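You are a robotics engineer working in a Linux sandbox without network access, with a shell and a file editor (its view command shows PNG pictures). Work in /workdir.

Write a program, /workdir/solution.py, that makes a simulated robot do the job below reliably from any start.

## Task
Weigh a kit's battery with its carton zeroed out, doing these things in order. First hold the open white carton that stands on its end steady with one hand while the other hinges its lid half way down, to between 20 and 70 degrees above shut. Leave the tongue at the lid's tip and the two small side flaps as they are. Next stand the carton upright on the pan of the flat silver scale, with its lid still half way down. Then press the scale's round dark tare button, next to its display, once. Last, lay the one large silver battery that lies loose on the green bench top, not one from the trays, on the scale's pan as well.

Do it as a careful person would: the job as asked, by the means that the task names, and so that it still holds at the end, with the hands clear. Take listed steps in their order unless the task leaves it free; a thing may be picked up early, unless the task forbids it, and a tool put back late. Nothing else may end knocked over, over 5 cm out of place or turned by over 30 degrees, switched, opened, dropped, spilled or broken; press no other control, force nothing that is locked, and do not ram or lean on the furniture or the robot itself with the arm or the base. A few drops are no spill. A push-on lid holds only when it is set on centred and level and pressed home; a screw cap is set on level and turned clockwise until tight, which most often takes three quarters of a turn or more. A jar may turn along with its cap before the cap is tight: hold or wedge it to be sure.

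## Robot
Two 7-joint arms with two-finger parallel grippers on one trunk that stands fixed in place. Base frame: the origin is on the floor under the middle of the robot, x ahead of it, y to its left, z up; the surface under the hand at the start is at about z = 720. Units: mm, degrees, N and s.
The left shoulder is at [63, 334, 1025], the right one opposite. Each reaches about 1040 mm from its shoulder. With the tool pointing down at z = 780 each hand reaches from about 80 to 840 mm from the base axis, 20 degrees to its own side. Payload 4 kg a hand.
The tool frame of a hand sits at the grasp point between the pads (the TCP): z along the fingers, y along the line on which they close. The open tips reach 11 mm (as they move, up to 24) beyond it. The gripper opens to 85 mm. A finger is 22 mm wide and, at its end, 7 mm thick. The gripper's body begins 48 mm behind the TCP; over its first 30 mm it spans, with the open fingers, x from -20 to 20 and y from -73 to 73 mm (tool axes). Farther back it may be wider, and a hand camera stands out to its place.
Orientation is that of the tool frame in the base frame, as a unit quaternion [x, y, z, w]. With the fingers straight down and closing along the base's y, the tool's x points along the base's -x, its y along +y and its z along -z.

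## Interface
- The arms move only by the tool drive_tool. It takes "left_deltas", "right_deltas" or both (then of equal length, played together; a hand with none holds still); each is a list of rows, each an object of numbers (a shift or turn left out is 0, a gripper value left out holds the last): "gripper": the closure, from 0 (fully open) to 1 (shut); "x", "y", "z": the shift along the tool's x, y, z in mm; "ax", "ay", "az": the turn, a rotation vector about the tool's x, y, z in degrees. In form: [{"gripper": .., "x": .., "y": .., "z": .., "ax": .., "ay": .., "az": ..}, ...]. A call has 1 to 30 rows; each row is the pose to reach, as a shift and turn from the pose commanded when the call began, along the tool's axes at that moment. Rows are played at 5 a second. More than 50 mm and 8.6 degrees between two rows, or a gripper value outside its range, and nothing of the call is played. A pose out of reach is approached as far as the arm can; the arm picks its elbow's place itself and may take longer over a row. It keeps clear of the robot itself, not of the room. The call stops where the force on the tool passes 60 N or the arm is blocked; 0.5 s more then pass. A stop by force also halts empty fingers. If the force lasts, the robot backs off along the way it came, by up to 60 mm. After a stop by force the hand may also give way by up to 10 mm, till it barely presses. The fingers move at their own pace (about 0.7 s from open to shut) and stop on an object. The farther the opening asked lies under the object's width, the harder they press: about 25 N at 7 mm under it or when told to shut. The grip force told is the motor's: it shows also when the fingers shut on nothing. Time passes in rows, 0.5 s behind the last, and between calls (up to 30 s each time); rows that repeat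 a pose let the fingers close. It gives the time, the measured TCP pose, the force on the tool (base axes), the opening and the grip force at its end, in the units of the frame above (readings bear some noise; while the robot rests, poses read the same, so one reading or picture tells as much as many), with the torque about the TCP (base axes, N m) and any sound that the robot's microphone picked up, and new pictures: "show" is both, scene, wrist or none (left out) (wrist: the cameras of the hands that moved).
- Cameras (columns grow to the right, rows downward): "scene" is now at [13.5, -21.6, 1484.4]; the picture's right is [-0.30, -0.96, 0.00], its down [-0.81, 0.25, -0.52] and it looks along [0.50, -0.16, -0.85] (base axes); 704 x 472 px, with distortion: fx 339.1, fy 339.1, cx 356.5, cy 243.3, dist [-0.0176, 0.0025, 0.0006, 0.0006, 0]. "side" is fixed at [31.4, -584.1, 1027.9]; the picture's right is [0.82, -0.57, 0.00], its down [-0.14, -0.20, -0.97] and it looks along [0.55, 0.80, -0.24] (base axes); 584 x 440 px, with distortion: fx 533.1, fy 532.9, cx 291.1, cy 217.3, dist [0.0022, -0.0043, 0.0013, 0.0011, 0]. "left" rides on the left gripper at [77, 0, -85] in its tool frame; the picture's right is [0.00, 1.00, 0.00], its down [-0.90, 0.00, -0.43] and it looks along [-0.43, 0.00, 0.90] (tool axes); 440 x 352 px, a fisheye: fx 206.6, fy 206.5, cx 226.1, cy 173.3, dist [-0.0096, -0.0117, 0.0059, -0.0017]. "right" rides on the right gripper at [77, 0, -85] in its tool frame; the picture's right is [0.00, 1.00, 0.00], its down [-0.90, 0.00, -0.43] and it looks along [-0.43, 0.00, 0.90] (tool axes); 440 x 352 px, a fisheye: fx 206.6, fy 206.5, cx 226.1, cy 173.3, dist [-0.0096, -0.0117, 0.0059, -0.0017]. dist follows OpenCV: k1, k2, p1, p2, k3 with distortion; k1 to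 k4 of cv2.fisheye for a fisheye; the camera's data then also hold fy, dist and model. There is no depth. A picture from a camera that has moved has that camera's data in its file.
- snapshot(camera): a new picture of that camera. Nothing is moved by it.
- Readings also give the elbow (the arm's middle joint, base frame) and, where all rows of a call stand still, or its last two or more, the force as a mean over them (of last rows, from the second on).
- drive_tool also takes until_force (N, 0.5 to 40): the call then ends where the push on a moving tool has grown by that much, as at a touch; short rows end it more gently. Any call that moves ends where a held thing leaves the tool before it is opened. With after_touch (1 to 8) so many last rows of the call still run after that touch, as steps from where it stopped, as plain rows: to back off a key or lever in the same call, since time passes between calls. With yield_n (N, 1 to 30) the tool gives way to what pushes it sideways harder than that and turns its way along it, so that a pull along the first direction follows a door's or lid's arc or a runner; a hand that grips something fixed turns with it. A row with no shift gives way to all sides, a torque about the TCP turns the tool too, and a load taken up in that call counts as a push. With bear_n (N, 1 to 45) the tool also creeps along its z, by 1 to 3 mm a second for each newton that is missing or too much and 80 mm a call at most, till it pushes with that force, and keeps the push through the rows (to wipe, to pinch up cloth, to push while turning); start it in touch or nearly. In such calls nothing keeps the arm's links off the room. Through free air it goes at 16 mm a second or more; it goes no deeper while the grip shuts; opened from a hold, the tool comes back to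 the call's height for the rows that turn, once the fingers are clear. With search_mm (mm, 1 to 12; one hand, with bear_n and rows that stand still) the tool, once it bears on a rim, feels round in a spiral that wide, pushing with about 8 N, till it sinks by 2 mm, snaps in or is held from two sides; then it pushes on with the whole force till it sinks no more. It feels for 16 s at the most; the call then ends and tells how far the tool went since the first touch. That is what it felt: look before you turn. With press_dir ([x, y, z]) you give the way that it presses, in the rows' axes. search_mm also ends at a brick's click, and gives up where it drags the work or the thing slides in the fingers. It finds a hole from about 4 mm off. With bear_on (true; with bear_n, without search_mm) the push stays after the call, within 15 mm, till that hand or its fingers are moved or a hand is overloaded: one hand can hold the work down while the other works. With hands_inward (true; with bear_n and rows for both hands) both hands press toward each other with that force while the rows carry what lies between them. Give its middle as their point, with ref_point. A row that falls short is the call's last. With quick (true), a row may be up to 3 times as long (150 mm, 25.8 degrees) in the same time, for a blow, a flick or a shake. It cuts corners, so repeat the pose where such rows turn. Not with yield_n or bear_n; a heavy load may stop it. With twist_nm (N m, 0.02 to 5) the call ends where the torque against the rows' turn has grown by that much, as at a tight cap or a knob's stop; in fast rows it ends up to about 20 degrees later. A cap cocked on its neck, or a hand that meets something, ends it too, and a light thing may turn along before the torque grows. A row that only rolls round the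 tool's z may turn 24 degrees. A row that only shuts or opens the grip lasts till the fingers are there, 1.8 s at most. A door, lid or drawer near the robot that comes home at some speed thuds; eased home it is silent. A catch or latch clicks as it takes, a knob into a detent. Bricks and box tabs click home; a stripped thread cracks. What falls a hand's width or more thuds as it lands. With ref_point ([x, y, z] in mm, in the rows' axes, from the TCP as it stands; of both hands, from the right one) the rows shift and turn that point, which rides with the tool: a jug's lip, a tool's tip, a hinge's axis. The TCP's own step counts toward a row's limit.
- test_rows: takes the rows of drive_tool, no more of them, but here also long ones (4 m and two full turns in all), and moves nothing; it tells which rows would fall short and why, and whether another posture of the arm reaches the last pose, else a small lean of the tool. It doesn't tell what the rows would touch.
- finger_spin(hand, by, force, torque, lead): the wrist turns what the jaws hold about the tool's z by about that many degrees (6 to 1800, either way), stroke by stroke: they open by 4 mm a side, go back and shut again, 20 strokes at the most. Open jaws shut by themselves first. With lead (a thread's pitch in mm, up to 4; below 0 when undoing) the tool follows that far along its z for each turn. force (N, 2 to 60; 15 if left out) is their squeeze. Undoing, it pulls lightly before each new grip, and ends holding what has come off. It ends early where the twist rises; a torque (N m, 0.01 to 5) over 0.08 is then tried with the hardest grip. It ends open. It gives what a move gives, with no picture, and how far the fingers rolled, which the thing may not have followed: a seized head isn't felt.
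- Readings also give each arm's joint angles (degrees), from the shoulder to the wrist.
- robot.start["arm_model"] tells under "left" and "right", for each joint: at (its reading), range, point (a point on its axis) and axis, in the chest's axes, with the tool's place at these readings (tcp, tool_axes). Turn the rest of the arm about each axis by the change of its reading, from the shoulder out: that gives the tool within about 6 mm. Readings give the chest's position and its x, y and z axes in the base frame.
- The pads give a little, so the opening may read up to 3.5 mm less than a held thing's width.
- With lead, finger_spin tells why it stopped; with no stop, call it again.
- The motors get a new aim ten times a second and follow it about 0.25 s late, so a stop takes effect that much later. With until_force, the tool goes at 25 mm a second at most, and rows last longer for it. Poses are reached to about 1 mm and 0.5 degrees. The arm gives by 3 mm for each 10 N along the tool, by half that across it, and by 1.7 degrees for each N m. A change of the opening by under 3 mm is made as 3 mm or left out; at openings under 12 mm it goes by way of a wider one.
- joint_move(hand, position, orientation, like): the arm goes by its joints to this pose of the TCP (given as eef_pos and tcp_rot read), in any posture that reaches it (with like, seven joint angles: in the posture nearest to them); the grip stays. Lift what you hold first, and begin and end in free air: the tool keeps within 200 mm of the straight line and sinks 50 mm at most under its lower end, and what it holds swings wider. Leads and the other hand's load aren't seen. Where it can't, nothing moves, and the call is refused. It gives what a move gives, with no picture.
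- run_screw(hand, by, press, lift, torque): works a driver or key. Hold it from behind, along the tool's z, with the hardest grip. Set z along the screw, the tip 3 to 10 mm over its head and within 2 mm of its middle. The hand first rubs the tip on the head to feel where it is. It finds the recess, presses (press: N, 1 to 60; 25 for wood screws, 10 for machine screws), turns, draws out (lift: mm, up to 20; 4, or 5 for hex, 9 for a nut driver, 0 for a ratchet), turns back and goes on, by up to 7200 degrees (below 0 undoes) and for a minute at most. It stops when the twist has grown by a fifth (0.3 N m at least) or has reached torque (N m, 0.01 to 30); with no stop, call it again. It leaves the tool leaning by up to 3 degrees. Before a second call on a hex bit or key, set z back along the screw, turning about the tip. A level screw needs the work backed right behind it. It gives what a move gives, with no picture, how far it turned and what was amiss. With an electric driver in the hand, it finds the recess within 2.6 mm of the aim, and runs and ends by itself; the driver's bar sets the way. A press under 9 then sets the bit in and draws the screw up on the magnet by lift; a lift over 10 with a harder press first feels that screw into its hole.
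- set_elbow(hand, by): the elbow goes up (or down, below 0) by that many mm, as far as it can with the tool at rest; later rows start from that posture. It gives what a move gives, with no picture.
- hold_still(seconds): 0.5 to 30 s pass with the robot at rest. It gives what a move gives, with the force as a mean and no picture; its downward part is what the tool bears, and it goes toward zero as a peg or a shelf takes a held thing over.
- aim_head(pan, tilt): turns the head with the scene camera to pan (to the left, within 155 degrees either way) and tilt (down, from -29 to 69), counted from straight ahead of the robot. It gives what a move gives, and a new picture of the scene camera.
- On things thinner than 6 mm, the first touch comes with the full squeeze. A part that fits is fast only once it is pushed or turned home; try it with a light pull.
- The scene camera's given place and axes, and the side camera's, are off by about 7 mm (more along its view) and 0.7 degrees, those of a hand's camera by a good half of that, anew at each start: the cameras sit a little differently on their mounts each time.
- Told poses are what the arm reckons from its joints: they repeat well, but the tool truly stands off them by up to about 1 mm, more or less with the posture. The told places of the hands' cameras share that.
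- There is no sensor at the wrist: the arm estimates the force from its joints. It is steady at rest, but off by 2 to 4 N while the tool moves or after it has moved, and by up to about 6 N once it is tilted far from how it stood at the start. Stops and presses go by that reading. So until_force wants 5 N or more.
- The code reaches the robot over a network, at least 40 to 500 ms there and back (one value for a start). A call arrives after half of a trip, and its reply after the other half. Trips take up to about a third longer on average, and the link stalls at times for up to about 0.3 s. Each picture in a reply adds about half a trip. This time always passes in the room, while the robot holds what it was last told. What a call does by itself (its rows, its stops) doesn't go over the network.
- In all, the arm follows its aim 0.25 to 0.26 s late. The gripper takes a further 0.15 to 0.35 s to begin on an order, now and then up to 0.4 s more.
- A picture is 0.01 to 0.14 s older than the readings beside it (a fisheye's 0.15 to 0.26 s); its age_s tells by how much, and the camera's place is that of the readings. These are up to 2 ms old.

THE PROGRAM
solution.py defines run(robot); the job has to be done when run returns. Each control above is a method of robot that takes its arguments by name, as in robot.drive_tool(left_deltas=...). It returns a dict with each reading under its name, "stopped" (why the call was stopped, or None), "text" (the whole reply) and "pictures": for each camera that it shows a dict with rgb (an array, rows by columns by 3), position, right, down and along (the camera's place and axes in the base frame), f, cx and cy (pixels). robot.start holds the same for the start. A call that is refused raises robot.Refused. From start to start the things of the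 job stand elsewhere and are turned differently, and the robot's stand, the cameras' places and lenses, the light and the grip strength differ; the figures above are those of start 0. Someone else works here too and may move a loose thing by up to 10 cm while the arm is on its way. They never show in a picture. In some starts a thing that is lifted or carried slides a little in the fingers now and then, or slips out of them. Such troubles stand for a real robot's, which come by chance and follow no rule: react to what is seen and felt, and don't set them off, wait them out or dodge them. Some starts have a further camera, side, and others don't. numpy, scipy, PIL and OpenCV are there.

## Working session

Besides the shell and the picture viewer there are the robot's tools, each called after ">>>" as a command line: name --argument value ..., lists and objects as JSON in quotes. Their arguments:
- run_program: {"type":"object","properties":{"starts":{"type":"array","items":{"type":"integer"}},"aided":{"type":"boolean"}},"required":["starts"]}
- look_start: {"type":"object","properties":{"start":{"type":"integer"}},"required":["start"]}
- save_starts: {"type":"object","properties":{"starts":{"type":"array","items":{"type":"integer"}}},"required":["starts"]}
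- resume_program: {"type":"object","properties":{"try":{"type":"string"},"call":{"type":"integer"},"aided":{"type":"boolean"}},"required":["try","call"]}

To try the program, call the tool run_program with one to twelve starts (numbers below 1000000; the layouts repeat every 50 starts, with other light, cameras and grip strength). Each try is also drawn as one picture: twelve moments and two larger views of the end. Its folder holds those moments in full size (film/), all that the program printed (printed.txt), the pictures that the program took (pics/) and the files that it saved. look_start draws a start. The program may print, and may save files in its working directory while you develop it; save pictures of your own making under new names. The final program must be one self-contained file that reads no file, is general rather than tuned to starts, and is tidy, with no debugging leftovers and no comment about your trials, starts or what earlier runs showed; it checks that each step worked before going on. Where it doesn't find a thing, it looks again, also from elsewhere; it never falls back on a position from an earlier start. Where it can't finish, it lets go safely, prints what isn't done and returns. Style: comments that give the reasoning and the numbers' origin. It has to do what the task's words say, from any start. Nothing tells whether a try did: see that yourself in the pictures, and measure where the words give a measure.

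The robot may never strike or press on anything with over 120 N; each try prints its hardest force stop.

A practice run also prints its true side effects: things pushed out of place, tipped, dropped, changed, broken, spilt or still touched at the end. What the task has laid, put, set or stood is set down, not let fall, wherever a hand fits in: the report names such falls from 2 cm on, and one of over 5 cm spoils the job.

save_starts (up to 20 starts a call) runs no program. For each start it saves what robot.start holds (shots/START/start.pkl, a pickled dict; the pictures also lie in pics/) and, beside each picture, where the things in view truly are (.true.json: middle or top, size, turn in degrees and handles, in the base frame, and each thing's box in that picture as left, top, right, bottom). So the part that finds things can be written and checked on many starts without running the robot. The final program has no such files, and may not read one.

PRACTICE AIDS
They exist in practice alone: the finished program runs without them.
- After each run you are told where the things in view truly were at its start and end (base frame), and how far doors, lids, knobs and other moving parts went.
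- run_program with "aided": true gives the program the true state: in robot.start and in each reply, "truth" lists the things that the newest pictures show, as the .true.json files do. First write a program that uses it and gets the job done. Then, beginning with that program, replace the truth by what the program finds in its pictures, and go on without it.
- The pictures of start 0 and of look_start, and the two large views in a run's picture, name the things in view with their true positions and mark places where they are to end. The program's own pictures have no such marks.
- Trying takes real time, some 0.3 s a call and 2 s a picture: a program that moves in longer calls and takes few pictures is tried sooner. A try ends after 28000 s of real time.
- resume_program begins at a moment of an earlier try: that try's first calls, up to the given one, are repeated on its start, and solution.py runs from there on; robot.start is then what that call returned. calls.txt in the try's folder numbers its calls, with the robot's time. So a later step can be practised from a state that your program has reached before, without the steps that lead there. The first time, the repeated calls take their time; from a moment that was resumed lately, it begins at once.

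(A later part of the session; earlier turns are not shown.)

```bash
cd /workdir; cat src/f_job.py; cat dev/wrap.py dev/load.py dev/show.py dev/util.py dev/mont.py
```

```text
# --------------------------------------------------------------------------- the job

class Load(NamedTuple):
    """A held thing: its pose and the tool's at one moment, and the opening that frees it."""
    hand: str
    tool: Pose
    thing: Pose
    release: float

    def tool_for(self, thing):
        return carrying(self.tool, self.thing, thing)

    def thing_for(self, tool):
        return carrying(self.thing, self.tool, tool)


def display_picture(view, scale):
    """The display as seen from straight above, without its mean brightness."""
    x, y = np.meshgrid(np.arange(-10, 10.1, 0.5), np.arange(-27, 27.1, 0.5))
    grey = view.sample(view.grey, scale.world(np.stack([x, y, 0 * x], axis=-1) + (*DISPLAY_AT, SCALE_H)))
    return grey - np.median(grey)


class Job:
    """The steps. Each looks afresh at what it needs, so after a trouble it can be run again."""

    def __init__(self, robot):
        self.body = Body(robot)
        self.scale = self.carton = self.cell = self.clutter = None
        self.lid = LID_OPEN
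        self.hold = self.load = None
        self.troubles = 0        # in the step at hand
        self.tared = self.cramped = False

    # ---- looking

    def get_ready(self):
        for hand in HANDS:
            self.body.grip(hand, FULL_OPENING)
            self.body.mount[hand] += mount_error(self.body.look(hand), self.body.pose(hand))
        self.body.call("aim_head", pan=0, tilt=60)

    def look_round(self, with_cell=False):
        """Find the things with all three cameras, from one pair of lookouts after another."""
        for turn in range(len(LOOKOUTS)):
            # After repeated trouble the first pair may be what misleads, so begin with another.
            for hand, pose in LOOKOUTS[(turn + self.troubles // 2) % len(LOOKOUTS)].items():
                self.body.send(hand, pose)
            views = [self.body.look(camera) for camera in (*HANDS, "scene")]
            views[2].place += head_error(views[2], views[:2])
            scale = find_scale(views, self.scale)
            carton = scale and find_carton(views, scale, self.carton, self.lid)
            cell = carton and (find_cell(views, scale, self.cell) if with_cell else self.cell)
            if carton and (cell or not with_cell):
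                self.scale, self.carton, self.cell, self.clutter = scale, carton, cell, Clutter(views)
                return
        raise Trouble(("the battery" if carton else "the standing carton" if scale else "the scale")
                      + " is not to be seen")

    def field(self, thing):
        """Distances to all that stands about, but for the thing in hand and the scale."""
        return self.clutter.without((thing, 75, 55), (self.scale, SCALE_L / 2 + 20, SCALE_W / 2 + 20))

    def still_there(self, name, shape, pose, view):
        """The thing's exact pose from close by; someone may have moved it meanwhile."""
        found = fit(shape, pose, [view], 4.0)
        # Twice the error of a pose that was found from afar.
        if (found.score < NEAR_MATCH or np.linalg.norm(found.pose.p - pose.p) > 15
                or abs(wrap(found.pose.yaw - pose.yaw)) > 14):
            raise Trouble(f"{name} is not where it was")
        return found.pose

    # ---- moving

    def begin(self, hand, route, opening):
        """Park the other hand and swing to a route's start; False if the robot finds no way."""
        self.body.send(other(hand), PARK[other(hand)])
        self.body.grip(hand, opening)
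        try:
            self.body.enter(hand, route)
        except Refusal:
            return False
        return True

    def set_down(self, thing):
        """Lower the load to this pose, or until it is felt to stand, and open the fingers."""
        hand, low = self.load.hand, self.load.tool_for(thing).shifted(-UP * 1.5)
        # The force reading may jump as the arm sets off, so an early touch is tried once more.
        for _ in range(2):
            self.body.drive(hand, [low], 4.0, 2.0, until_force=6)
            if self.body.pose(hand).p[2] < low.p[2] + 5:
                break
        self.body.grip(hand, self.load.release)
        self.load = None

    def let_go(self):
        """Set down what is held where it is, and take both hands up and out to their sides."""
        def height(hand):
            return self.body.pose(hand).p[2]

        # The higher hand goes first: it may be in the lower one's way.
        for hand in sorted(HANDS, key=height, reverse=True):
            if self.load and self.load.hand == hand:
                thing = resting(self.scale, self.load.thing_for(self.body.pose(hand)))
                self.set_down(thing)
                if self.hold:
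                    self.carton = thing
            if height(hand) < SWING_Z - 15:
                self.body.move(hand, way_out(self.body.arms[hand], self.body.pose(hand)), 20.0)
            self.body.send(hand, PARK[hand])
        self.hold = None

    # ---- the carton

    def take_carton(self):
        self.look_round()
        plans = plan_holds(self.body, self.carton, self.lid, self.field(self.carton))
        # After repeated trouble, try the next hold in line.
        skip = min(self.troubles // 2, len(plans) - 1)
        hold = next((hold for _, hold, route in plans[skip:] if self.begin(hold.hand, route, hold.opening)), None)
        if hold is None:
            raise Trouble("no hand has a way to the carton")
        # Look before each stretch; at 42 mm the fingertips are about to pass the carton's edge.
        for short, step in ((75.0, 35.0), (42.0, 12.0), (0.0, 12.0)):
            self.carton = self.still_there("the carton", carton_shape(self.lid), self.carton, self.body.look(hold.hand))
            self.body.move(hold.hand, [hold.poses(self.carton)[-1].backed(short)], step)
        self.close_on_carton(hold)

    def close_on_carton(self, hold):
        hand, shape = hold.hand, carton_shape(self.lid)
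        self.carton = self.still_there("the carton", shape, self.carton, self.body.look(hand))
        width = self.body.grip(hand, hold.width - SQUEEZE)
        tool = self.body.pose(hand)
        seen = fit(shape, self.carton, [self.body.look(hand)], 2.0, shifts=np.eye(3))
        # The pads give, so the opening may read up to 3.5 mm under the width.
        if not -3.5 < width - hold.width < 2.5 or seen.score < NEAR_MATCH:
            self.body.grip(hand, hold.opening)
            raise Trouble(f"the fingers did not close on the carton (opening {width:.0f} mm)")
        # The pads have centred and squared it, and it still stands. What the camera sees
        # otherwise is the rest of its own error.
        closing = tool.R[:, 1]
        middle = seen.pose.p - closing * closing.dot(seen.pose.p - tool.p)
        azimuth = math.degrees(math.atan2(tool.R[1, 2], tool.R[0, 2]))
        self.carton = spot([*middle[:2], self.carton.p[2]], azimuth - hold.side)
        self.body.mount[hand] += np.clip((self.carton.p - seen.pose.p) @ tool.R, -3, 3)
        self.hold, self.load = hold, Load(hand, tool, self.carton, hold.opening)

    def fold_lid(self):
        self.take_carton()
        holder, pusher = self.hold.hand, other(self.hold.hand)
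        far = heading(self.carton.yaw + self.hold.side)
        self.lid, aim = lid_angle([self.body.look(holder)], self.carton), LID_GOAL
        for _ in range(3):
            if self.lid <= LID_RANGE[1]:
                break
            route, lean, slant = plan_push(self.body, pusher, self.carton, far, self.body.balls(holder), self.lid)
            if route.cost > 200:
                raise Trouble("the free hand has no way to the lid")
            way_in, arc, way_back = push_poses(self.carton, far, self.lid, aim, lean, slant)
            self.body.grip(pusher, 0.0)
            self.body.enter(pusher, route)
            self.body.move(pusher, way_in[1:2], 25.0)
            # The lid gives under less than the arm can feel: 12 N mean that something else was met.
            met = (self.body.drive(pusher, way_in[2:], 12.0, until_force=12)
                   or self.body.drive(pusher, arc, 3.0, 3.0, until_force=12))
            self.body.move(pusher, [self.body.pose(pusher).backed(60.0), way_in[0]] if met else way_back, 25.0)
            self.lid = lid_angle([self.body.look(holder)], self.carton)
            # A lid that stayed higher than aimed at is given that much more, within reason.
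            aim = max(aim - 0.8 * (self.lid - LID_GOAL), LID_RANGE[0])
        self.body.send(pusher, PARK[pusher])
        if not LID_RANGE[0] - 2 <= self.lid <= LID_RANGE[1]:
            raise Trouble(f"the lid stands at {self.lid:.0f} degrees")

    def carry_carton(self, stops):
        """Carry it along, leg by leg; False as soon as it has slid in the fingers."""
        hand, shape = self.hold.hand, carton_shape(self.lid)
        for leg in legs(stops, self.scale):
            self.body.move(hand, [self.load.tool_for(step) for step in leg], 14.0, 4.5)
            tool = self.body.pose(hand)
            self.carton = self.load.thing_for(tool)
            seen = in_fingers(shape, self.carton, tool, self.body.look(hand))
            if seen.score < FAR_MATCH:
                raise Trouble("the carton is no longer seen in the fingers")
            # 5 mm is half of its room over the pan, and more than the fit wavers.
            if np.linalg.norm(seen.pose.world(CARTON_FOOT) - self.carton.world(CARTON_FOOT), axis=1).max() > 5:
                self.carton, self.load = seen.pose, self.load._replace(tool=tool, thing=seen.pose)
                return False
        return True

    def regrip_carton(self):
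        """Stand the carton on the bench, clear of the scale, and take it at the right height again."""
        hold, stand = self.hold, spot([*self.carton.p[:2], BENCH_Z], self.carton.yaw)
        while off_scale(self.scale, stand.world(CARTON_FOOT)).min() < 12:
            stand = stand.shifted(3.0 * unit((stand.p - self.scale.p) * (1, 1, 0)))
        self.body.move(hold.hand, [self.load.tool_for(stand.at_height(max(self.carton.p[2], BENCH_Z + 8)))], 8.0, 3.0)
        self.set_down(stand)
        self.carton = self.still_there("the carton", carton_shape(self.lid), stand, self.body.look(hold.hand))
        self.body.move(hold.hand, [hold.poses(self.carton)[-1]], 10.0, 4.0)
        self.close_on_carton(hold)

    def stand_carton(self):
        if self.load is None:
            self.take_carton()
        hand, field = self.hold.hand, self.field(self.carton)
        for _ in range(8):
            self.scale = find_scale([self.body.look(camera) for camera in HANDS], self.scale) or self.scale
            stops = plan_stand(self.body, self.hold, self.carton, self.scale, field)
            if self.carry_carton(stops):
                break
            # Over the scale it goes on as it now hangs; if it sank beside it, it is taken anew.
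            if self.carton.world(CARTON_FOOT)[:, 2].min() < PAN_Z - 5 and off_scale(self.scale, self.carton.p) > 0:
                self.regrip_carton()
        else:
            raise Trouble("the carton keeps sliding in the fingers")
        self.carton = stops[-1].at_height(PAN_Z)
        self.set_down(self.carton)
        self.hold = None
        back, up = way_out(self.body.arms[hand], self.body.pose(hand))
        self.body.move(hand, [back], 15.0)
        view = self.body.look(hand)
        self.carton = self.still_there("the carton", carton_shape(self.lid), self.carton, view)
        self.body.move(hand, [up])
        self.look_round()
        self.check_carton()

    def check_carton(self):
        # Poses found from afar are good to some 8 mm, and it was stood 15 mm inside.
        if inside_pan(self.scale, self.carton.world(CARTON_FOOT)) < -3:
            raise Trouble("the carton does not stand on the pan")

    # ---- the button

    def tare(self):
        if self.troubles:
            self.look_round()
        if self.tared:
            return
        self.check_carton()
        plans = plan_press(self.body, self.scale, self.carton)
        hand, side = next(((hand, side) for _, hand, side, route in plans if self.begin(hand, route, 0.0)), (None, 0))
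        if hand is None:
            raise Trouble("no hand has a way to the tare button")
        self.scale = self.still_there("the scale", SCALE, self.scale, self.body.look(hand))
        hover = press_pose(self.scale, side).shifted(UP * 45)
        self.body.move(hand, [hover])
        before = self.body.look(hand)
        self.scale = self.still_there("the scale", SCALE, self.scale, before)
        if button_shows([before], self.scale) < 0.25:
            raise Trouble("the tare button is not under the fingers")
        press = press_pose(self.scale, side)
        self.body.move(hand, [press.shifted(UP * 8)], 15.0)
        # Its 2 mm of travel and the arm's give at 7 N take less than these 10 mm. The way
        # back is part of the same call, so that the key is not held down.
        rows = self.body.rows(hand, [press.shifted(-UP * depth) for depth in range(-6, 11, 2)]) + [{"z": -6}, {"z": -14}]
        reply = self.body.call("drive_tool", **{hand + "_deltas": rows}, until_force=7, after_touch=2)
        self.tared = "click" in str(reply.get("heard"))
        self.body.move(hand, [hover], 15.0)
        # A second press is made only if there was no click and the figures are as they were.
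        change = np.abs(display_picture(self.body.look(hand), self.scale) - display_picture(before, self.scale))
        self.tared = self.tared or np.mean(change > 0.3) > 0.02
        self.body.move(hand, [over(self.body.arms[hand], hover)])
        if not self.tared:
            raise Trouble("the button did not click and the display did not change")

    # ---- the battery

    def drag_cell(self):
        """Draw the battery toward the open bench with a fingertip, to make room for the fingers."""
        pull = unit(open_bench(self.field(self.cell), self.scale) - self.cell.p) * (1, 1, 0)
        # At the end that is nearest to the open bench: if it leans on the scale, that is the low one.
        point = self.cell.world([16.0 * np.sign(pull @ self.cell.R[:, 0]), 0, CELL_H + TIP])
        plans = []
        for hand in HANDS:
            for flip in (0.0, 180.0):
                touch = Pose(point, downward(self.cell.yaw + flip))
                poses = [over(self.body.arms[hand], touch), touch.backed(30.0), touch, touch.shifted(pull * 60)]
                plans.append((hand, self.body.plan_alone(hand, poses, 0.0)))
        plans = sorted((plan for plan in plans if plan[1].cost < 100), key=lambda plan: plan[1].cost)
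        hand, route = next((plan for plan in plans if self.begin(*plan, 0.0)), (None, None))
        if hand is None:
            raise Trouble("no hand has a way to the battery")
        self.cramped = False
        self.body.move(hand, [route.poses[1]])
        self.body.drive(hand, [route.poses[2].shifted(-UP * 5)], 4.0, until_force=5)
        # 6 N let the rubber tip take it along, and are above the force reading's error.
        self.body.drive(hand, [self.body.pose(hand).shifted(pull * 60)], 5.0, bear_n=6)
        self.let_go()

    def move_cell(self):
        plans = plan_cell(self.body, self.cell, self.scale, self.carton, self.field(self.cell))
        plan = next((plan for plan in plans if self.begin(plan[1], plan[4], CELL_OPENING)), None)
        if plan is None:
            raise Trouble("no hand has a way to the battery")
        _, hand, flip, stops, _ = plan
        # Look before each stretch; at 14 mm the fingertips are just over the battery's top.
        for short, step in ((60.0, 35.0), (14.0, 15.0)):
            self.cell = self.still_there("the battery", CELL, self.cell, self.body.look(hand))
            self.body.move(hand, [cell_grasp(self.cell, flip).backed(short)], step)
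        self.cell = self.still_there("the battery", CELL, self.cell, self.body.look(hand))
        grasp = cell_grasp(self.cell, flip)
        self.body.move(hand, [grasp.backed(14.0)], 10.0)
        self.body.drive(hand, [grasp], 5.0, until_force=8)
        self.cell = self.still_there("the battery", CELL, self.cell, self.body.look(hand))
        if self.body.pose(hand).p[2] > grasp.p[2] + 3:
            self.cramped = True
            raise Trouble("a finger met something beside the battery")
        width = self.body.grip(hand, CELL_W - SQUEEZE)
        if not -3.5 < width - CELL_W < 2.5:
            self.body.grip(hand, CELL_OPENING)
            raise Trouble(f"the fingers did not close on the battery (opening {width:.0f} mm)")
        tool = self.body.pose(hand)
        # The pads have centred and squared it; along its length it lies where it was seen.
        held = spot(grasp.p + tool.R[:, 0] * tool.R[:, 0].dot(self.cell.p - grasp.p), self.cell.yaw)
        self.load = Load(hand, tool, held.at_height(self.cell.p[2]), CELL_W + 14.0)
        for stop in stops:
            self.body.drive(hand, [self.load.tool_for(stop)], 18.0, 5.0)
            self.check_cell_held()
        self.cell = resting(self.scale, stops[-1])
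        self.set_down(self.cell)
        back, up = way_out(self.body.arms[hand], self.body.pose(hand))
        self.body.move(hand, [back], 15.0)
        self.cell = fit(CELL, self.cell, [self.body.look(hand)], 2.0).pose
        self.body.move(hand, [up])

    def check_cell_held(self):
        hand = self.load.hand
        tool = self.body.pose(hand)
        self.cell = self.load.thing_for(tool)
        if self.body.opening(hand) < CELL_W - 3.5:
            self.cell, self.load = resting(self.scale, self.cell), None
            raise Trouble("the battery slipped out of the fingers")
        seen = in_fingers(CELL, self.cell, tool, self.body.look(hand))
        # With an end that hangs within 5 mm of the pan's height it could catch the scale's rim.
        if seen.pose.world(CELL_FOOT)[:, 2].min() < PAN_Z + 5 and off_scale(self.scale, self.cell.p) > 0:
            self.load = self.load._replace(tool=tool, thing=seen.pose)
            raise Trouble("the battery has slid in the fingers")

    def lay_cell(self):
        for _ in range(4):
            self.look_round(with_cell=True)
            if inside_pan(self.scale, self.cell.world(CELL_FOOT[:4])) > 0:
                return self.check_carton()
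            # The open fingers stand 40 mm out to each side of the battery's middle.
            reach = self.cell.world(rectangle((0, 0), (14, 40), 0) + list(CELL_FOOT[:4]))
            if self.cramped or off_scale(self.scale, reach).min() < 0 < off_scale(self.scale, self.cell.p):
                self.drag_cell()
            else:
                self.move_cell()
        raise Trouble("the battery does not lie on the pan")

    def attempt(self, step, tries):
        """Run a step till it has worked; after a trouble let go and begin it anew."""
        for self.troubles in range(tries):
            try:
                step()
                return True
            except Trouble as trouble:
                print(f"Trouble: {trouble}.")
            try:
                self.let_go()
            except Trouble as trouble:
                print(f"Trouble in letting go: {trouble}.")
        return False


def run(robot):
    job = Job(robot)
    steps = [("get the hands and cameras ready", job.get_ready, 2),
             ("hinge the carton's lid half way down", job.fold_lid, 6),
             ("stand the carton on the pan", job.stand_carton, 5),
             ("press the tare button", job.tare, 4),
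             ("lay the battery on the pan", job.lay_cell, 10)]
    for number, (_, step, tries) in enumerate(steps):
        if not job.attempt(step, tries):
            print("Not done: " + "; ".join(name for name, _, _ in steps[number:]) + ".")
            return
    print(f"Done: the carton stands on the pan with its lid at about {job.lid:.0f} degrees, "
          "the scale is tared and the battery lies on the pan.")


# ---- dev instrumentation
import pickle, traceback, builtins
LOG=[]; SHOTS=[]; TRUTH={}; NOW=[0]
def log(*a): LOG.append('%5.0f '%NOW[0]+' '.join(map(str,a)))
def print(*a): log('PRINT',*a); builtins.print(str(a[0])[:150])
def _f(p): return '(%.0f %.0f %.0f y%.0f t%.0f)'%(*p.p,p.yaw,p.tilt) if p is not None else 'None'
def _t():
    o=[]
    for k,n in (('bar-marked carton','C'),('large battery','B'),('packing scale','S')):
        if k in TRUTH:
            t=TRUTH[k]; c=np.array(t['centre'],float)
            if n=='B': c=c-heading(t['yaw'])*16
            o.append('%s(%.0f %.0f %.0f y%.0f t%.0f)'%(n,c[0],c[1],t['foot_top_z'][0],t['yaw']+90*(n=='S'),t['tilt']))
    if 'bar-marked carton lid' in TRUTH: o.append('lid %.0f'%TRUTH['bar-marked carton lid']['now'])
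    return ' '.join(o)
_call=Body.call
def call(self,control,**kw):
    import sys
    try: r=_call(self,control,**kw)
    except Refusal as e: log('REFUSED',e); raise
    NOW[0]=r.get('time_s',NOW[0])
    for t in r.get('truth') or []: TRUTH[t['name']]=t
    if r.get('stopped') or r.get('heard'): log('   stop',str(r.get('stopped'))[:90],r.get('heard'))
    if control=='snapshot':
        q=dict(r['pictures'][kw['camera']]); q['rgb']=cv2.imencode('.png',np.asarray(q['rgb']))[1]
        fr=sys._getframe(2)
        SHOTS.append(dict(tag=fr.f_code.co_name,cam=kw['camera'],pic=q,truth=dict(TRUTH),mount={h:m.copy() for h,m in self.mount.items()},t=NOW[0],state={k:v for k,v in self.state.items() if k not in('pictures','truth','text','arm_model')}))
    return r
Body.call=call
def _wrap(name,show):
    f=globals()[name]
    def g(*a,**k):
        r=f(*a,**k); log(name,show(r,*a)); return r
    globals()[name]=g
_wrap('mount_error',lambda r,*a:r.round(1))
for _n in('find_scale','find_carton','find_cell'): _wrap(_n,lambda r,*a:f'#{len(SHOTS)-1} '+_f(r)+' '+_t())
_wrap('in_fingers',lambda r,sh,ex,*a:f'#{len(SHOTS)-1} '+_f(r.pose)+' %.2f exp '%r.score+_f(ex)+' '+_t())
_wrap('lid_angle',lambda r,*a:f'#{len(SHOTS)-1} {r} '+_t())
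_wrap('plan_holds',lambda r,*a:[(round(p[0]),*p[1],round(p[2].cost)) for p in r[:3]])
_wrap('plan_stand',lambda r,*a:' '.join(map(_f,r)))
_wrap('plan_press',lambda r,*a:[(round(p[0]),p[1],p[2]) for p in r[:2]])
_wrap('plan_cell',lambda r,*a:[(round(p[0]),p[1],p[2],round(p[4].cost)) for p in r]+list(map(_f,r[0][3] if r else [])))
_st=Job.still_there
def st(self,name,shape,pose,view):
    f=fit(shape,pose,[view],4.0); log('still',f'#{len(SHOTS)-1}',name[4:],_f(f.pose),'%.2f was'%f.score,_f(pose),_t()); return _st(self,name,shape,pose,view)
Job.still_there=st
for _n in('regrip_carton','drag_cell','let_go','set_down'):
    def _mk(n,f):
        def g(self,*a):
            log('>',n); r=f(self,*a); log('<',n,_t()); return r
        return g
    setattr(Job,_n,_mk(_n,getattr(Job,_n)))
_run=run
def run(robot):
    try: _run(robot)
    finally:
        log('END',_t()); pickle.dump(SHOTS,open('shots.pkl','wb')); open('log.txt','w').write('\n'.join(LOG)+'\n')
import time
for f in ('a_head','b_arm','c_view','d_find','e_plan'):
    import os
    if os.path.exists(f'/workdir/src/{f}.py'): exec(open(f'/workdir/src/{f}.py').read())
exec(open('/workdir/dev/util.py').read())
np.set_printoptions(precision=1,suppress=True,linewidth=200)
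def t_carton(T):
    t=T['bar-marked carton']; return spot([*t['centre'][:2],t['foot_top_z'][0]],t['yaw'])
def t_scale(T):
    t=T['packing scale pan']; yaw=t['yaw']+90; return spot(np.array(t['top'])-heading(yaw)*18-UP*18,yaw)
def t_cell(T):
    t=T['large battery']; return spot([*(np.array(t['centre'])-heading(t['yaw'])*16)[:2],t['foot_top_z'][0]],t['yaw'])
def t_lid(T): return T['bar-marked carton lid']['now']
def err(a,b): return np.r_[a.p-b.p,wrap(a.yaw-b.yaw)]
_b={}
def body_of(n):
    if n not in _b:
        class R: start=pickle.load(open(f'/workdir/shots/{n%50}/start.pkl','rb'))
        _b[n]=Body(R)
    return _b[n]
def view_of(s,n):
    b=body_of(n); st=s['state']
    if 'left_eef_pos' not in st: return View(s['pic'],np.zeros((0,4)))
    b.state=st; p=dict(s['pic'])
    if s['cam'] in HANDS:
        h=s['cam']
        if (n,h) not in _m:
            b.state=b.robot.start; _m[n,h]=mount_error(View(b.state['pictures'][h],np.zeros((0,4))),b.pose(h)); b.state=st
        p['position']=np.array(p['position'])+b.pose(h).R@_m[n,h]
    return View(p,np.vstack([b.balls(h) for h in HANDS]))
_m={}
def draw(v,shape,pose,k=2,crop=None,col=None,im=None):
    if im is None: im=cv2.resize(v.rgb.astype(np.uint8)[:,:,::-1],None,fx=k,fy=k,interpolation=cv2.INTER_CUBIC)
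    pr=shape.probes(v,pose,0.4)
    px=(v.project(pose.world((pr.inner+pr.outer)/2))+.5)*k-.5
    for p,o in zip(px,pr.outline): cv2.circle(im,(int(round(p[0])),int(round(p[1]))),1,col or ((0,0,255) if o else (255,128,0)),-1)
    if crop:
        c=(px.min(0)+px.max(0))/2 if len(px) else np.array(im.shape[1::-1])/2
        im=cv2.getRectSubPix(im,(crop,crop),(float(round(c[0])),float(round(c[1]))))
    return im
def hmap(taken):
    H=(taken*np.arange(1,13)).max(2)
    return cv2.applyColorMap((H[::-1,::-1]*21).astype(np.uint8),cv2.COLORMAP_JET)
def survey_of(r,tag='survey'):
    n=int(r.split('start')[1]); S=[s for s in shots(r) if s['tag']==tag][:3]; V=[view_of(s,n) for s in S]
    if not V: return n,None,None,None
    e=head_error(V[0],V[1:]); V[0].place=V[0].place+e
    return n,V,S[-1]['truth'],e
exec(open('dev/util.py').read())
run=sorted(glob.glob('runs/'+sys.argv[1]))[-1]; S=shots(run); tags=sys.argv[4:]
S=[s for s in S if (not tags and s['cam']!='scene') or s['tag'] in tags or s['tag']+':'+s['cam'] in tags]
mont([s['pic']['rgb'][:,:,::-1] for s in S],'dev/m.png',int(sys.argv[2]),float(sys.argv[3]),labels=[s['tag']+' '+s['cam'] for s in S])
import json,glob,os,pickle,sys
sys.path.insert(0,'/workdir/dev')
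from mont import mont
def loadpic(f):
    import cv2
    d=json.load(open(f[:-4]+'.json')); d['rgb']=cv2.imread(f)[:,:,::-1].copy(); return d
def tri(vs,pxs):
    import numpy as np
    A=np.zeros((3,3));b=np.zeros(3)
    for v,p in zip(vs,pxs):
        d=v.rays([p])[0];M=np.eye(3)-np.outer(d,d);A+=M;b+=M@v.pos
    return np.linalg.solve(A,b)
def shots(run):
    import cv2
    S=pickle.load(open(run+'/shots.pkl','rb'))
    for s in S: s['pic']['rgb']=cv2.imdecode(s['pic']['rgb'],1)
    return S
import sys,cv2,numpy as np
def mont(files,out,cols,scale=1.0,labels=None):
    ims=[cv2.imread(f) if isinstance(f,str) else f for f in files]
    ims=[cv2.resize(i,None,fx=scale,fy=scale,interpolation=cv2.INTER_CUBIC if scale>1 else cv2.INTER_AREA) for i in ims]
    h=max(i.shape[0] for i in ims); w=max(i.shape[1] for i in ims)
    rows=(len(ims)+cols-1)//cols
    M=np.zeros((rows*h,cols*w,3),np.uint8)
    for k,i in enumerate(ims):
        if labels: i=i.copy(); cv2.putText(i,str(labels[k]),(4,16),cv2.FONT_HERSHEY_SIMPLEX,0.5,(0,255,255),1)
        M[k//cols*h:k//cols*h+i.shape[0],k%cols*w:k%cols*w+i.shape[1]]=i
    cv2.imwrite(out,M)
if __name__=='__main__':
    mont(sys.argv[4:],sys.argv[1],int(sys.argv[2]),float(sys.argv[3]),labels=[f.split('/')[-1] if 'shots' not in f else f.split('/')[1] for f in sys.argv[4:]])
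```

>>> run_program --starts '[0,2,8,11]' --aided true

```text
start 0: the program ran to its end; ended at 262 s after 193 calls; force stops 0; side effects: none; picture: runs/009_start0/film.png
truly, at the start (base frame, mm): bar-marked carton middle [408.0, 95.0, 769.0], turned -93.0 degrees; bar-marked carton lid middle [424.0, 94.0, 827.0], turned to 118.0 degrees (shut 0.0, open 150.0); packing scale pan top [618.0, 130.0, 738.0], turned -90.0 degrees; packing scale tare button middle [514.0, 75.0, 739.0], slid to -0.0 (shut 0.0, open 2.0); large battery middle [242.0, -103.0, 724.0], turned -113.0 degrees; kit tub lid middle [560.0, -335.0, 826.0], turned 90.0 degrees; rubber stamp middle [530.0, -30.0, 759.0], turned 95.0 degrees; ink pad middle [580.0, -150.0, 728.0], turned 90.0 degrees; bar-marked carton plain-side flap middle [408.0, 63.0, 824.0], turned to 100.0 degrees (shut 0.0, open 120.0); clear kit tub middle [560.0, -335.0, 770.0], turned 90.0 degrees; bar-marked carton tongue middle [431.0, 94.0, 841.0], turned to 106.0 degrees (shut 18.0, open 108.0); sealed kit carton middle [530.0, 350.0, 731.0], turned 170.0 degrees; sealed kit carton middle [520.0, 480.0, 731.0], turned -175.0 degrees; bar-marked carton seam-side flap middle [412.0, 127.0, 824.0], turned to 100.0 degrees (shut 0.0, open 120.0); parts scoop middle [720.0, -15.0, 741.0], turned -175.0 degrees; lot card middle [750.0, -150.0, 720.0], turned 99.0 degrees
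truly, at the end (base frame, mm): bar-marked carton middle [655.0, 155.0, 787.0], turned -73.0 degrees; bar-marked carton lid middle [659.0, 156.0, 844.0], turned to 51.6 degrees (shut 0.0, open 150.0); packing scale pan top [618.0, 130.0, 738.0], turned -90.0 degrees; packing scale tare button middle [514.0, 75.0, 739.0], slid to -0.0 (shut 0.0, open 2.0); large battery middle [609.0, 88.0, 742.0], turned 2.0 degrees; kit tub lid middle [560.0, -335.0, 826.0], turned 90.0 degrees; sealed kit carton middle [530.0, 350.0, 731.0], turned 170.0 degrees; clear kit tub middle [560.0, -335.0, 770.0], turned 90.0 degrees; bar-marked carton seam-side flap middle [647.0, 186.0, 842.0], turned to 99.3 degrees (shut 0.0, open 120.0); sealed kit carton middle [520.0, 480.0, 731.0], turned -175.0 degrees; bar-marked carton tongue middle [650.0, 153.0, 856.0], turned to 106.1 degrees (shut 18.0, open 108.0); ink pad middle [580.0, -150.0, 728.0], turned 90.0 degrees; rubber stamp middle [530.0, -30.0, 759.0], turned 95.0 degrees; bar-marked carton plain-side flap middle [666.0, 125.0, 842.0], turned to 99.3 degrees (shut 0.0, open 120.0); packing scale middle [600.0, 130.0, 729.0], turned -90.0 degrees; tester power switch middle [355.0, 647.0, 768.0], slid to -0.0 (shut 0.0, open 12.0)
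truly, parts that move: bar-marked carton lid turns from 0 (shut) to 150 (open) degrees: 118 at the start, 49.6 to 118 on the way, 51.6 at the end; packing scale tare button slides from 0 (shut) to 2 (open) mm: -0 at the start, -0 to -0 on the way, -0 at the end; bar-marked carton plain-side flap turns from 0 (shut) to 120 (open) degrees: 100 at the start, 99.3 to 100 on the way, 99.3 at the end; bar-marked carton tongue turns from 18 (shut) to 108 (open) degrees: 106 at the start, 106 to 106.1 on the way, 106.1 at the end; bar-marked carton seam-side flap turns from 0 (shut) to 120 (open) degrees: 100 at the start, 99.3 to 100 on the way, 99.3 at the end; tester power switch slides from 0 (shut) to 12 (open) mm: -0 at the start, -0 to -0 on the way, -0 at the end; test key slides from 0 (shut) to 4 (open) mm: -0 at the start, -0 to -0 on the way, -0 at the end
Trouble: the carton is not where it was.
Done: the carton stands on the pan with its lid at about 49 degrees, the scale is tared and the battery lies on the pan.

start 2: the program ran to its end; ended at 331 s after 209 calls; force stops 0; side effects: none; picture: runs/009_start2/film.png
truly, at the start (base frame, mm): bar-marked carton middle [464.0, 21.0, 769.0], turned 1.0 degrees; bar-marked carton lid middle [464.0, 37.0, 827.0], turned to 118.0 degrees (shut 0.0, open 150.0); packing scale pan top [668.0, 180.0, 738.0], turned -90.0 degrees; packing scale tare button middle [564.0, 125.0, 739.0], slid to -0.0 (shut 0.0, open 2.0); large battery middle [383.0, -146.0, 724.0], turned 59.0 degrees; kit tub lid middle [610.0, -285.0, 826.0], turned 90.0 degrees; bar-marked carton plain-side flap middle [496.0, 24.0, 824.0], turned to 100.0 degrees (shut 0.0, open 120.0); clear kit tub middle [610.0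, -285.0, 770.0], turned 90.0 degrees; bar-marked carton tongue middle [464.0, 44.0, 841.0], turned to 106.0 degrees (shut 18.0, open 108.0); bar-marked carton seam-side flap middle [432.0, 22.0, 824.0], turned to 100.0 degrees (shut 0.0, open 120.0); ink pad middle [630.0, -100.0, 728.0], turned 90.0 degrees; rubber stamp middle [580.0, 20.0, 759.0], turned 95.0 degrees; packing scale middle [650.0, 180.0, 729.0], turned -90.0 degrees; sealed kit carton middle [580.0, 400.0, 731.0], turned 170.0 degrees; tape dispenser middle [790.0, -290.0, 756.0], turned 114.0 degrees; lot card middle [800.0, -100.0, 720.0], turned 99.0 degrees
truly, at the end (base frame, mm): bar-marked carton middle [687.0, 230.0, 787.0], turned 0.0 degrees; bar-marked carton lid middle [687.0, 235.0, 844.0], turned to 51.7 degrees (shut 0.0, open 150.0); packing scale pan top [668.0, 180.0, 738.0], turned -90.0 degrees; packing scale tare button middle [564.0, 125.0, 739.0], slid to -0.0 (shut 0.0, open 2.0); large battery middle [629.0, 170.0, 742.0], turned 105.0 degrees; kit tub lid middle [610.0, -285.0, 826.0], turned 90.0 degrees; clear kit tub middle [610.0, -285.0, 770.0], turned 90.0 degrees; sealed kit carton middle [580.0, 400.0, 731.0], turned 170.0 degrees; bar-marked carton tongue middle [687.0, 225.0, 856.0], turned to 106.1 degrees (shut 18.0, open 108.0); bar-marked carton plain-side flap middle [719.0, 232.0, 842.0], turned to 99.3 degrees (shut 0.0, open 120.0); sealed kit carton middle [570.0, 530.0, 731.0], turned -175.0 degrees; ink pad middle [630.0, -100.0, 728.0], turned 90.0 degrees; packing scale middle [650.0, 180.0, 729.0], turned -90.0 degrees; rubber stamp middle [580.0, 20.0, 759.0], turned 95.0 degrees; tester power switch middle [405.0, 697.0, 768.0], slid to -0.0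 (shut 0.0, open 12.0)
truly, parts that move: bar-marked carton lid turns from 0 (shut) to 150 (open) degrees: 118 at the start, 50.2 to 118 on the way, 51.7 at the end; packing scale tare button slides from 0 (shut) to 2 (open) mm: -0 at the start, -0 to -0 on the way, -0 at the end; bar-marked carton plain-side flap turns from 0 (shut) to 120 (open) degrees: 100 at the start, 99.3 to 100 on the way, 99.3 at the end; bar-marked carton tongue turns from 18 (shut) to 108 (open) degrees: 106 at the start, 106 to 106.1 on the way, 106.1 at the end; bar-marked carton seam-side flap turns from 0 (shut) to 120 (open) degrees: 100 at the start, 99.3 to 100 on the way, 99.3 at the end; tester power switch slides from 0 (shut) to 12 (open) mm: -0 at the start, -0 to -0 on the way, -0 at the end; test key slides from 0 (shut) to 4 (open) mm: -0 at the start, -0 to -0 on the way, -0 at the end
Trouble: the carton is not where it was.
Trouble: the carton is not where it was.
Done: the carton stands on the pan with its lid at about 49 degrees, the scale is tared and the battery lies on the pan.

start 8: the program ran to its end; ended at 252 s after 152 calls; force stops 0; side effects: none; picture: runs/009_start8/film.png
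truly, at the start (base frame, mm): bar-marked carton middle [427.0, 128.0, 769.0], turned 55.0 degrees; bar-marked carton lid middle [414.0, 137.0, 827.0], turned to 118.0 degrees (shut 0.0, open 150.0); packing scale pan top [618.0, 180.0, 738.0], turned -90.0 degrees; packing scale tare button middle [514.0, 125.0, 739.0], slid to -0.0 (shut 0.0, open 2.0); large battery middle [320.0, 69.0, 724.0], turned 135.0 degrees; sealed kit carton middle [530.0, 400.0, 731.0], turned 170.0 degrees; bar-marked carton seam-side flap middle [407.0, 103.0, 824.0], turned to 100.0 degrees (shut 0.0, open 120.0); sealed kit carton middle [520.0, 530.0, 731.0], turned -175.0 degrees; bar-marked carton plain-side flap middle [444.0, 155.0, 824.0], turned to 100.0 degrees (shut 0.0, open 120.0); bar-marked carton tongue middle [408.0, 141.0, 841.0], turned to 106.0 degrees (shut 18.0, open 108.0); rubber stamp middle [530.0, 20.0, 759.0], turned 95.0 degrees; black parts bag middle [718.0, 481.0, 742.0]; kit tub lid middle [560.0, -285.0, 826.0], turned 90.0 degrees; packing scale middle [600.0, 180.0, 729.0], turned -90.0 degrees; ink pad middle [580.0, -100.0, 728.0], turned 90.0 degrees; clear kit tub middle [560.0, -285.0, 770.0], turned 90.0 degrees
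truly, at the end (base frame, mm): bar-marked carton middle [643.0, 201.0, 787.0], turned 115.0 degrees; bar-marked carton lid middle [639.0, 199.0, 843.0], turned to 48.9 degrees (shut 0.0, open 150.0); packing scale pan top [618.0, 180.0, 738.0], turned -90.0 degrees; packing scale tare button middle [514.0, 125.0, 739.0], slid to -0.0 (shut 0.0, open 2.0); large battery middle [604.0, 127.0, 742.0], turned -1.0 degrees; kit tub lid middle [560.0, -285.0, 826.0], turned 90.0 degrees; clear kit tub middle [560.0, -285.0, 770.0], turned 90.0 degrees; bar-marked carton plain-side flap middle [628.0, 229.0, 842.0], turned to 99.2 degrees (shut 0.0, open 120.0); sealed kit carton middle [530.0, 400.0, 731.0], turned 170.0 degrees; bar-marked carton tongue middle [649.0, 204.0, 855.0], turned to 106.2 degrees (shut 18.0, open 108.0); bar-marked carton seam-side flap middle [655.0, 171.0, 842.0], turned to 99.2 degrees (shut 0.0, open 120.0); sealed kit carton middle [520.0, 530.0, 731.0], turned -175.0 degrees; ink pad middle [580.0, -100.0, 728.0], turned 90.0 degrees; packing scale middle [600.0, 180.0, 729.0], turned -90.0 degrees; rubber stamp middle [530.0, 20.0, 759.0], turned 95.0 degrees; tape dispenser middle [740.0, -290.0, 756.0], turned 114.0 degrees
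truly, parts that move: bar-marked carton lid turns from 0 (shut) to 150 (open) degrees: 118 at the start, 47.1 to 118 on the way, 48.9 at the end; packing scale tare button slides from 0 (shut) to 2 (open) mm: -0 at the start, -0 to -0 on the way, -0 at the end; bar-marked carton seam-side flap turns from 0 (shut) to 120 (open) degrees: 100 at the start, 99.2 to 100 on the way, 99.2 at the end; bar-marked carton plain-side flap turns from 0 (shut) to 120 (open) degrees: 100 at the start, 99.2 to 100 on the way, 99.2 at the end; bar-marked carton tongue turns from 18 (shut) to 108 (open) degrees: 106 at the start, 106 to 106.2 on the way, 106.2 at the end; tester power switch slides from 0 (shut) to 12 (open) mm: -0 at the start, -0 to -0 on the way, -0 at the end
Done: the carton stands on the pan with its lid at about 48 degrees, the scale is tared and the battery lies on the pan.

start 11: the program ran to its end; ended at 320 s after 292 calls; force stops 0; side effects: none; picture: runs/009_start11/film.png
truly, at the start (base frame, mm): bar-marked carton middle [479.0, 12.0, 769.0], turned -65.0 degrees; bar-marked carton lid middle [493.0, 19.0, 827.0], turned to 118.0 degrees (shut 0.0, open 150.0); packing scale pan top [718.0, 130.0, 738.0], turned -90.0 degrees; packing scale tare button middle [614.0, 75.0, 739.0], slid to -0.0 (shut 0.0, open 2.0); large battery middle [357.0, -116.0, 724.0], turned -35.0 degrees; bar-marked carton plain-side flap middle [495.0, -16.0, 824.0], turned to 100.0 degrees (shut 0.0, open 120.0); bar-marked carton tongue middle [500.0, 22.0, 841.0], turned to 106.0 degrees (shut 18.0, open 108.0); kit tub lid middle [660.0, -335.0, 826.0], turned 90.0 degrees; bar-marked carton seam-side flap middle [467.0, 42.0, 824.0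], turned to 100.0 degrees (shut 0.0, open 120.0); clear kit tub middle [660.0, -335.0, 770.0], turned 90.0 degrees; rubber stamp middle [630.0, -30.0, 759.0], turned 95.0 degrees; ink pad middle [680.0, -150.0, 728.0], turned 90.0 degrees; sealed kit carton middle [630.0, 350.0, 731.0], turned 170.0 degrees; sealed kit carton middle [620.0, 480.0, 731.0], turned -175.0 degrees; packing scale middle [700.0, 130.0, 729.0], turned -90.0 degrees; lot card middle [850.0, -150.0, 720.0], turned 99.0 degrees
truly, at the end (base frame, mm): bar-marked carton middle [759.0, 156.0, 787.0], turned -88.0 degrees; bar-marked carton lid middle [764.0, 157.0, 844.0], turned to 52.3 degrees (shut 0.0, open 150.0); packing scale pan top [718.0, 130.0, 738.0], turned -90.0 degrees; packing scale tare button middle [614.0, 75.0, 739.0], slid to -0.0 (shut 0.0, open 2.0); large battery middle [713.0, 90.0, 742.0], turned -14.0 degrees; kit tub lid middle [660.0, -335.0, 826.0], turned 90.0 degrees; bar-marked carton tongue middle [754.0, 156.0, 856.0], turned to 106.2 degrees (shut 18.0, open 108.0); bar-marked carton seam-side flap middle [760.0, 188.0, 842.0], turned to 99.0 degrees (shut 0.0, open 120.0); sealed kit carton middle [630.0, 350.0, 731.0], turned 170.0 degrees; rubber stamp middle [630.0, -30.0, 759.0], turned 95.0 degrees; bar-marked carton plain-side flap middle [762.0, 124.0, 842.0], turned to 99.0 degrees (shut 0.0, open 120.0); clear kit tub middle [660.0, -335.0, 770.0], turned 90.0 degrees; ink pad middle [680.0, -150.0, 728.0], turned 90.0 degrees; sealed kit carton middle [620.0, 480.0, 731.0], turned -175.0 degrees; packing scale middle [700.0, 130.0, 729.0], turned -90.0 degrees; black parts bag middle [818.0, 431.0, 742.0]
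truly, parts that move: bar-marked carton lid turns from 0 (shut) to 150 (open) degrees: 118 at the start, 49.8 to 118 on the way, 52.3 at the end; packing scale tare button slides from 0 (shut) to 2 (open) mm: -0 at the start, -0 to -0 on the way, -0 at the end; bar-marked carton plain-side flap turns from 0 (shut) to 120 (open) degrees: 100 at the start, 99 to 100 on the way, 99 at the end; bar-marked carton tongue turns from 18 (shut) to 108 (open) degrees: 106 at the start, 106 to 106.2 on the way, 106.2 at the end; bar-marked carton seam-side flap turns from 0 (shut) to 120 (open) degrees: 100 at the start, 99 to 100 on the way, 99 at the end; tester power switch slides from 0 (shut) to 12 (open) mm: -0 at the start, -0 to -0 on the way, -0 at the end; test key slides from 0 (shut) to 4 (open) mm: -0 at the start, -0 to -0 on the way, -0 at the end; add key slides from 0 (shut) to 4 (open) mm: -0 at the start, -0 to -0 on the way, -0 at the end
Trouble: the carton keeps sliding in the fingers.
Trouble: the carton does not stand on the pan.
Done: the carton stands on the pan with its lid at about 51 degrees, the scale is tared and the battery lies on the pan.
```

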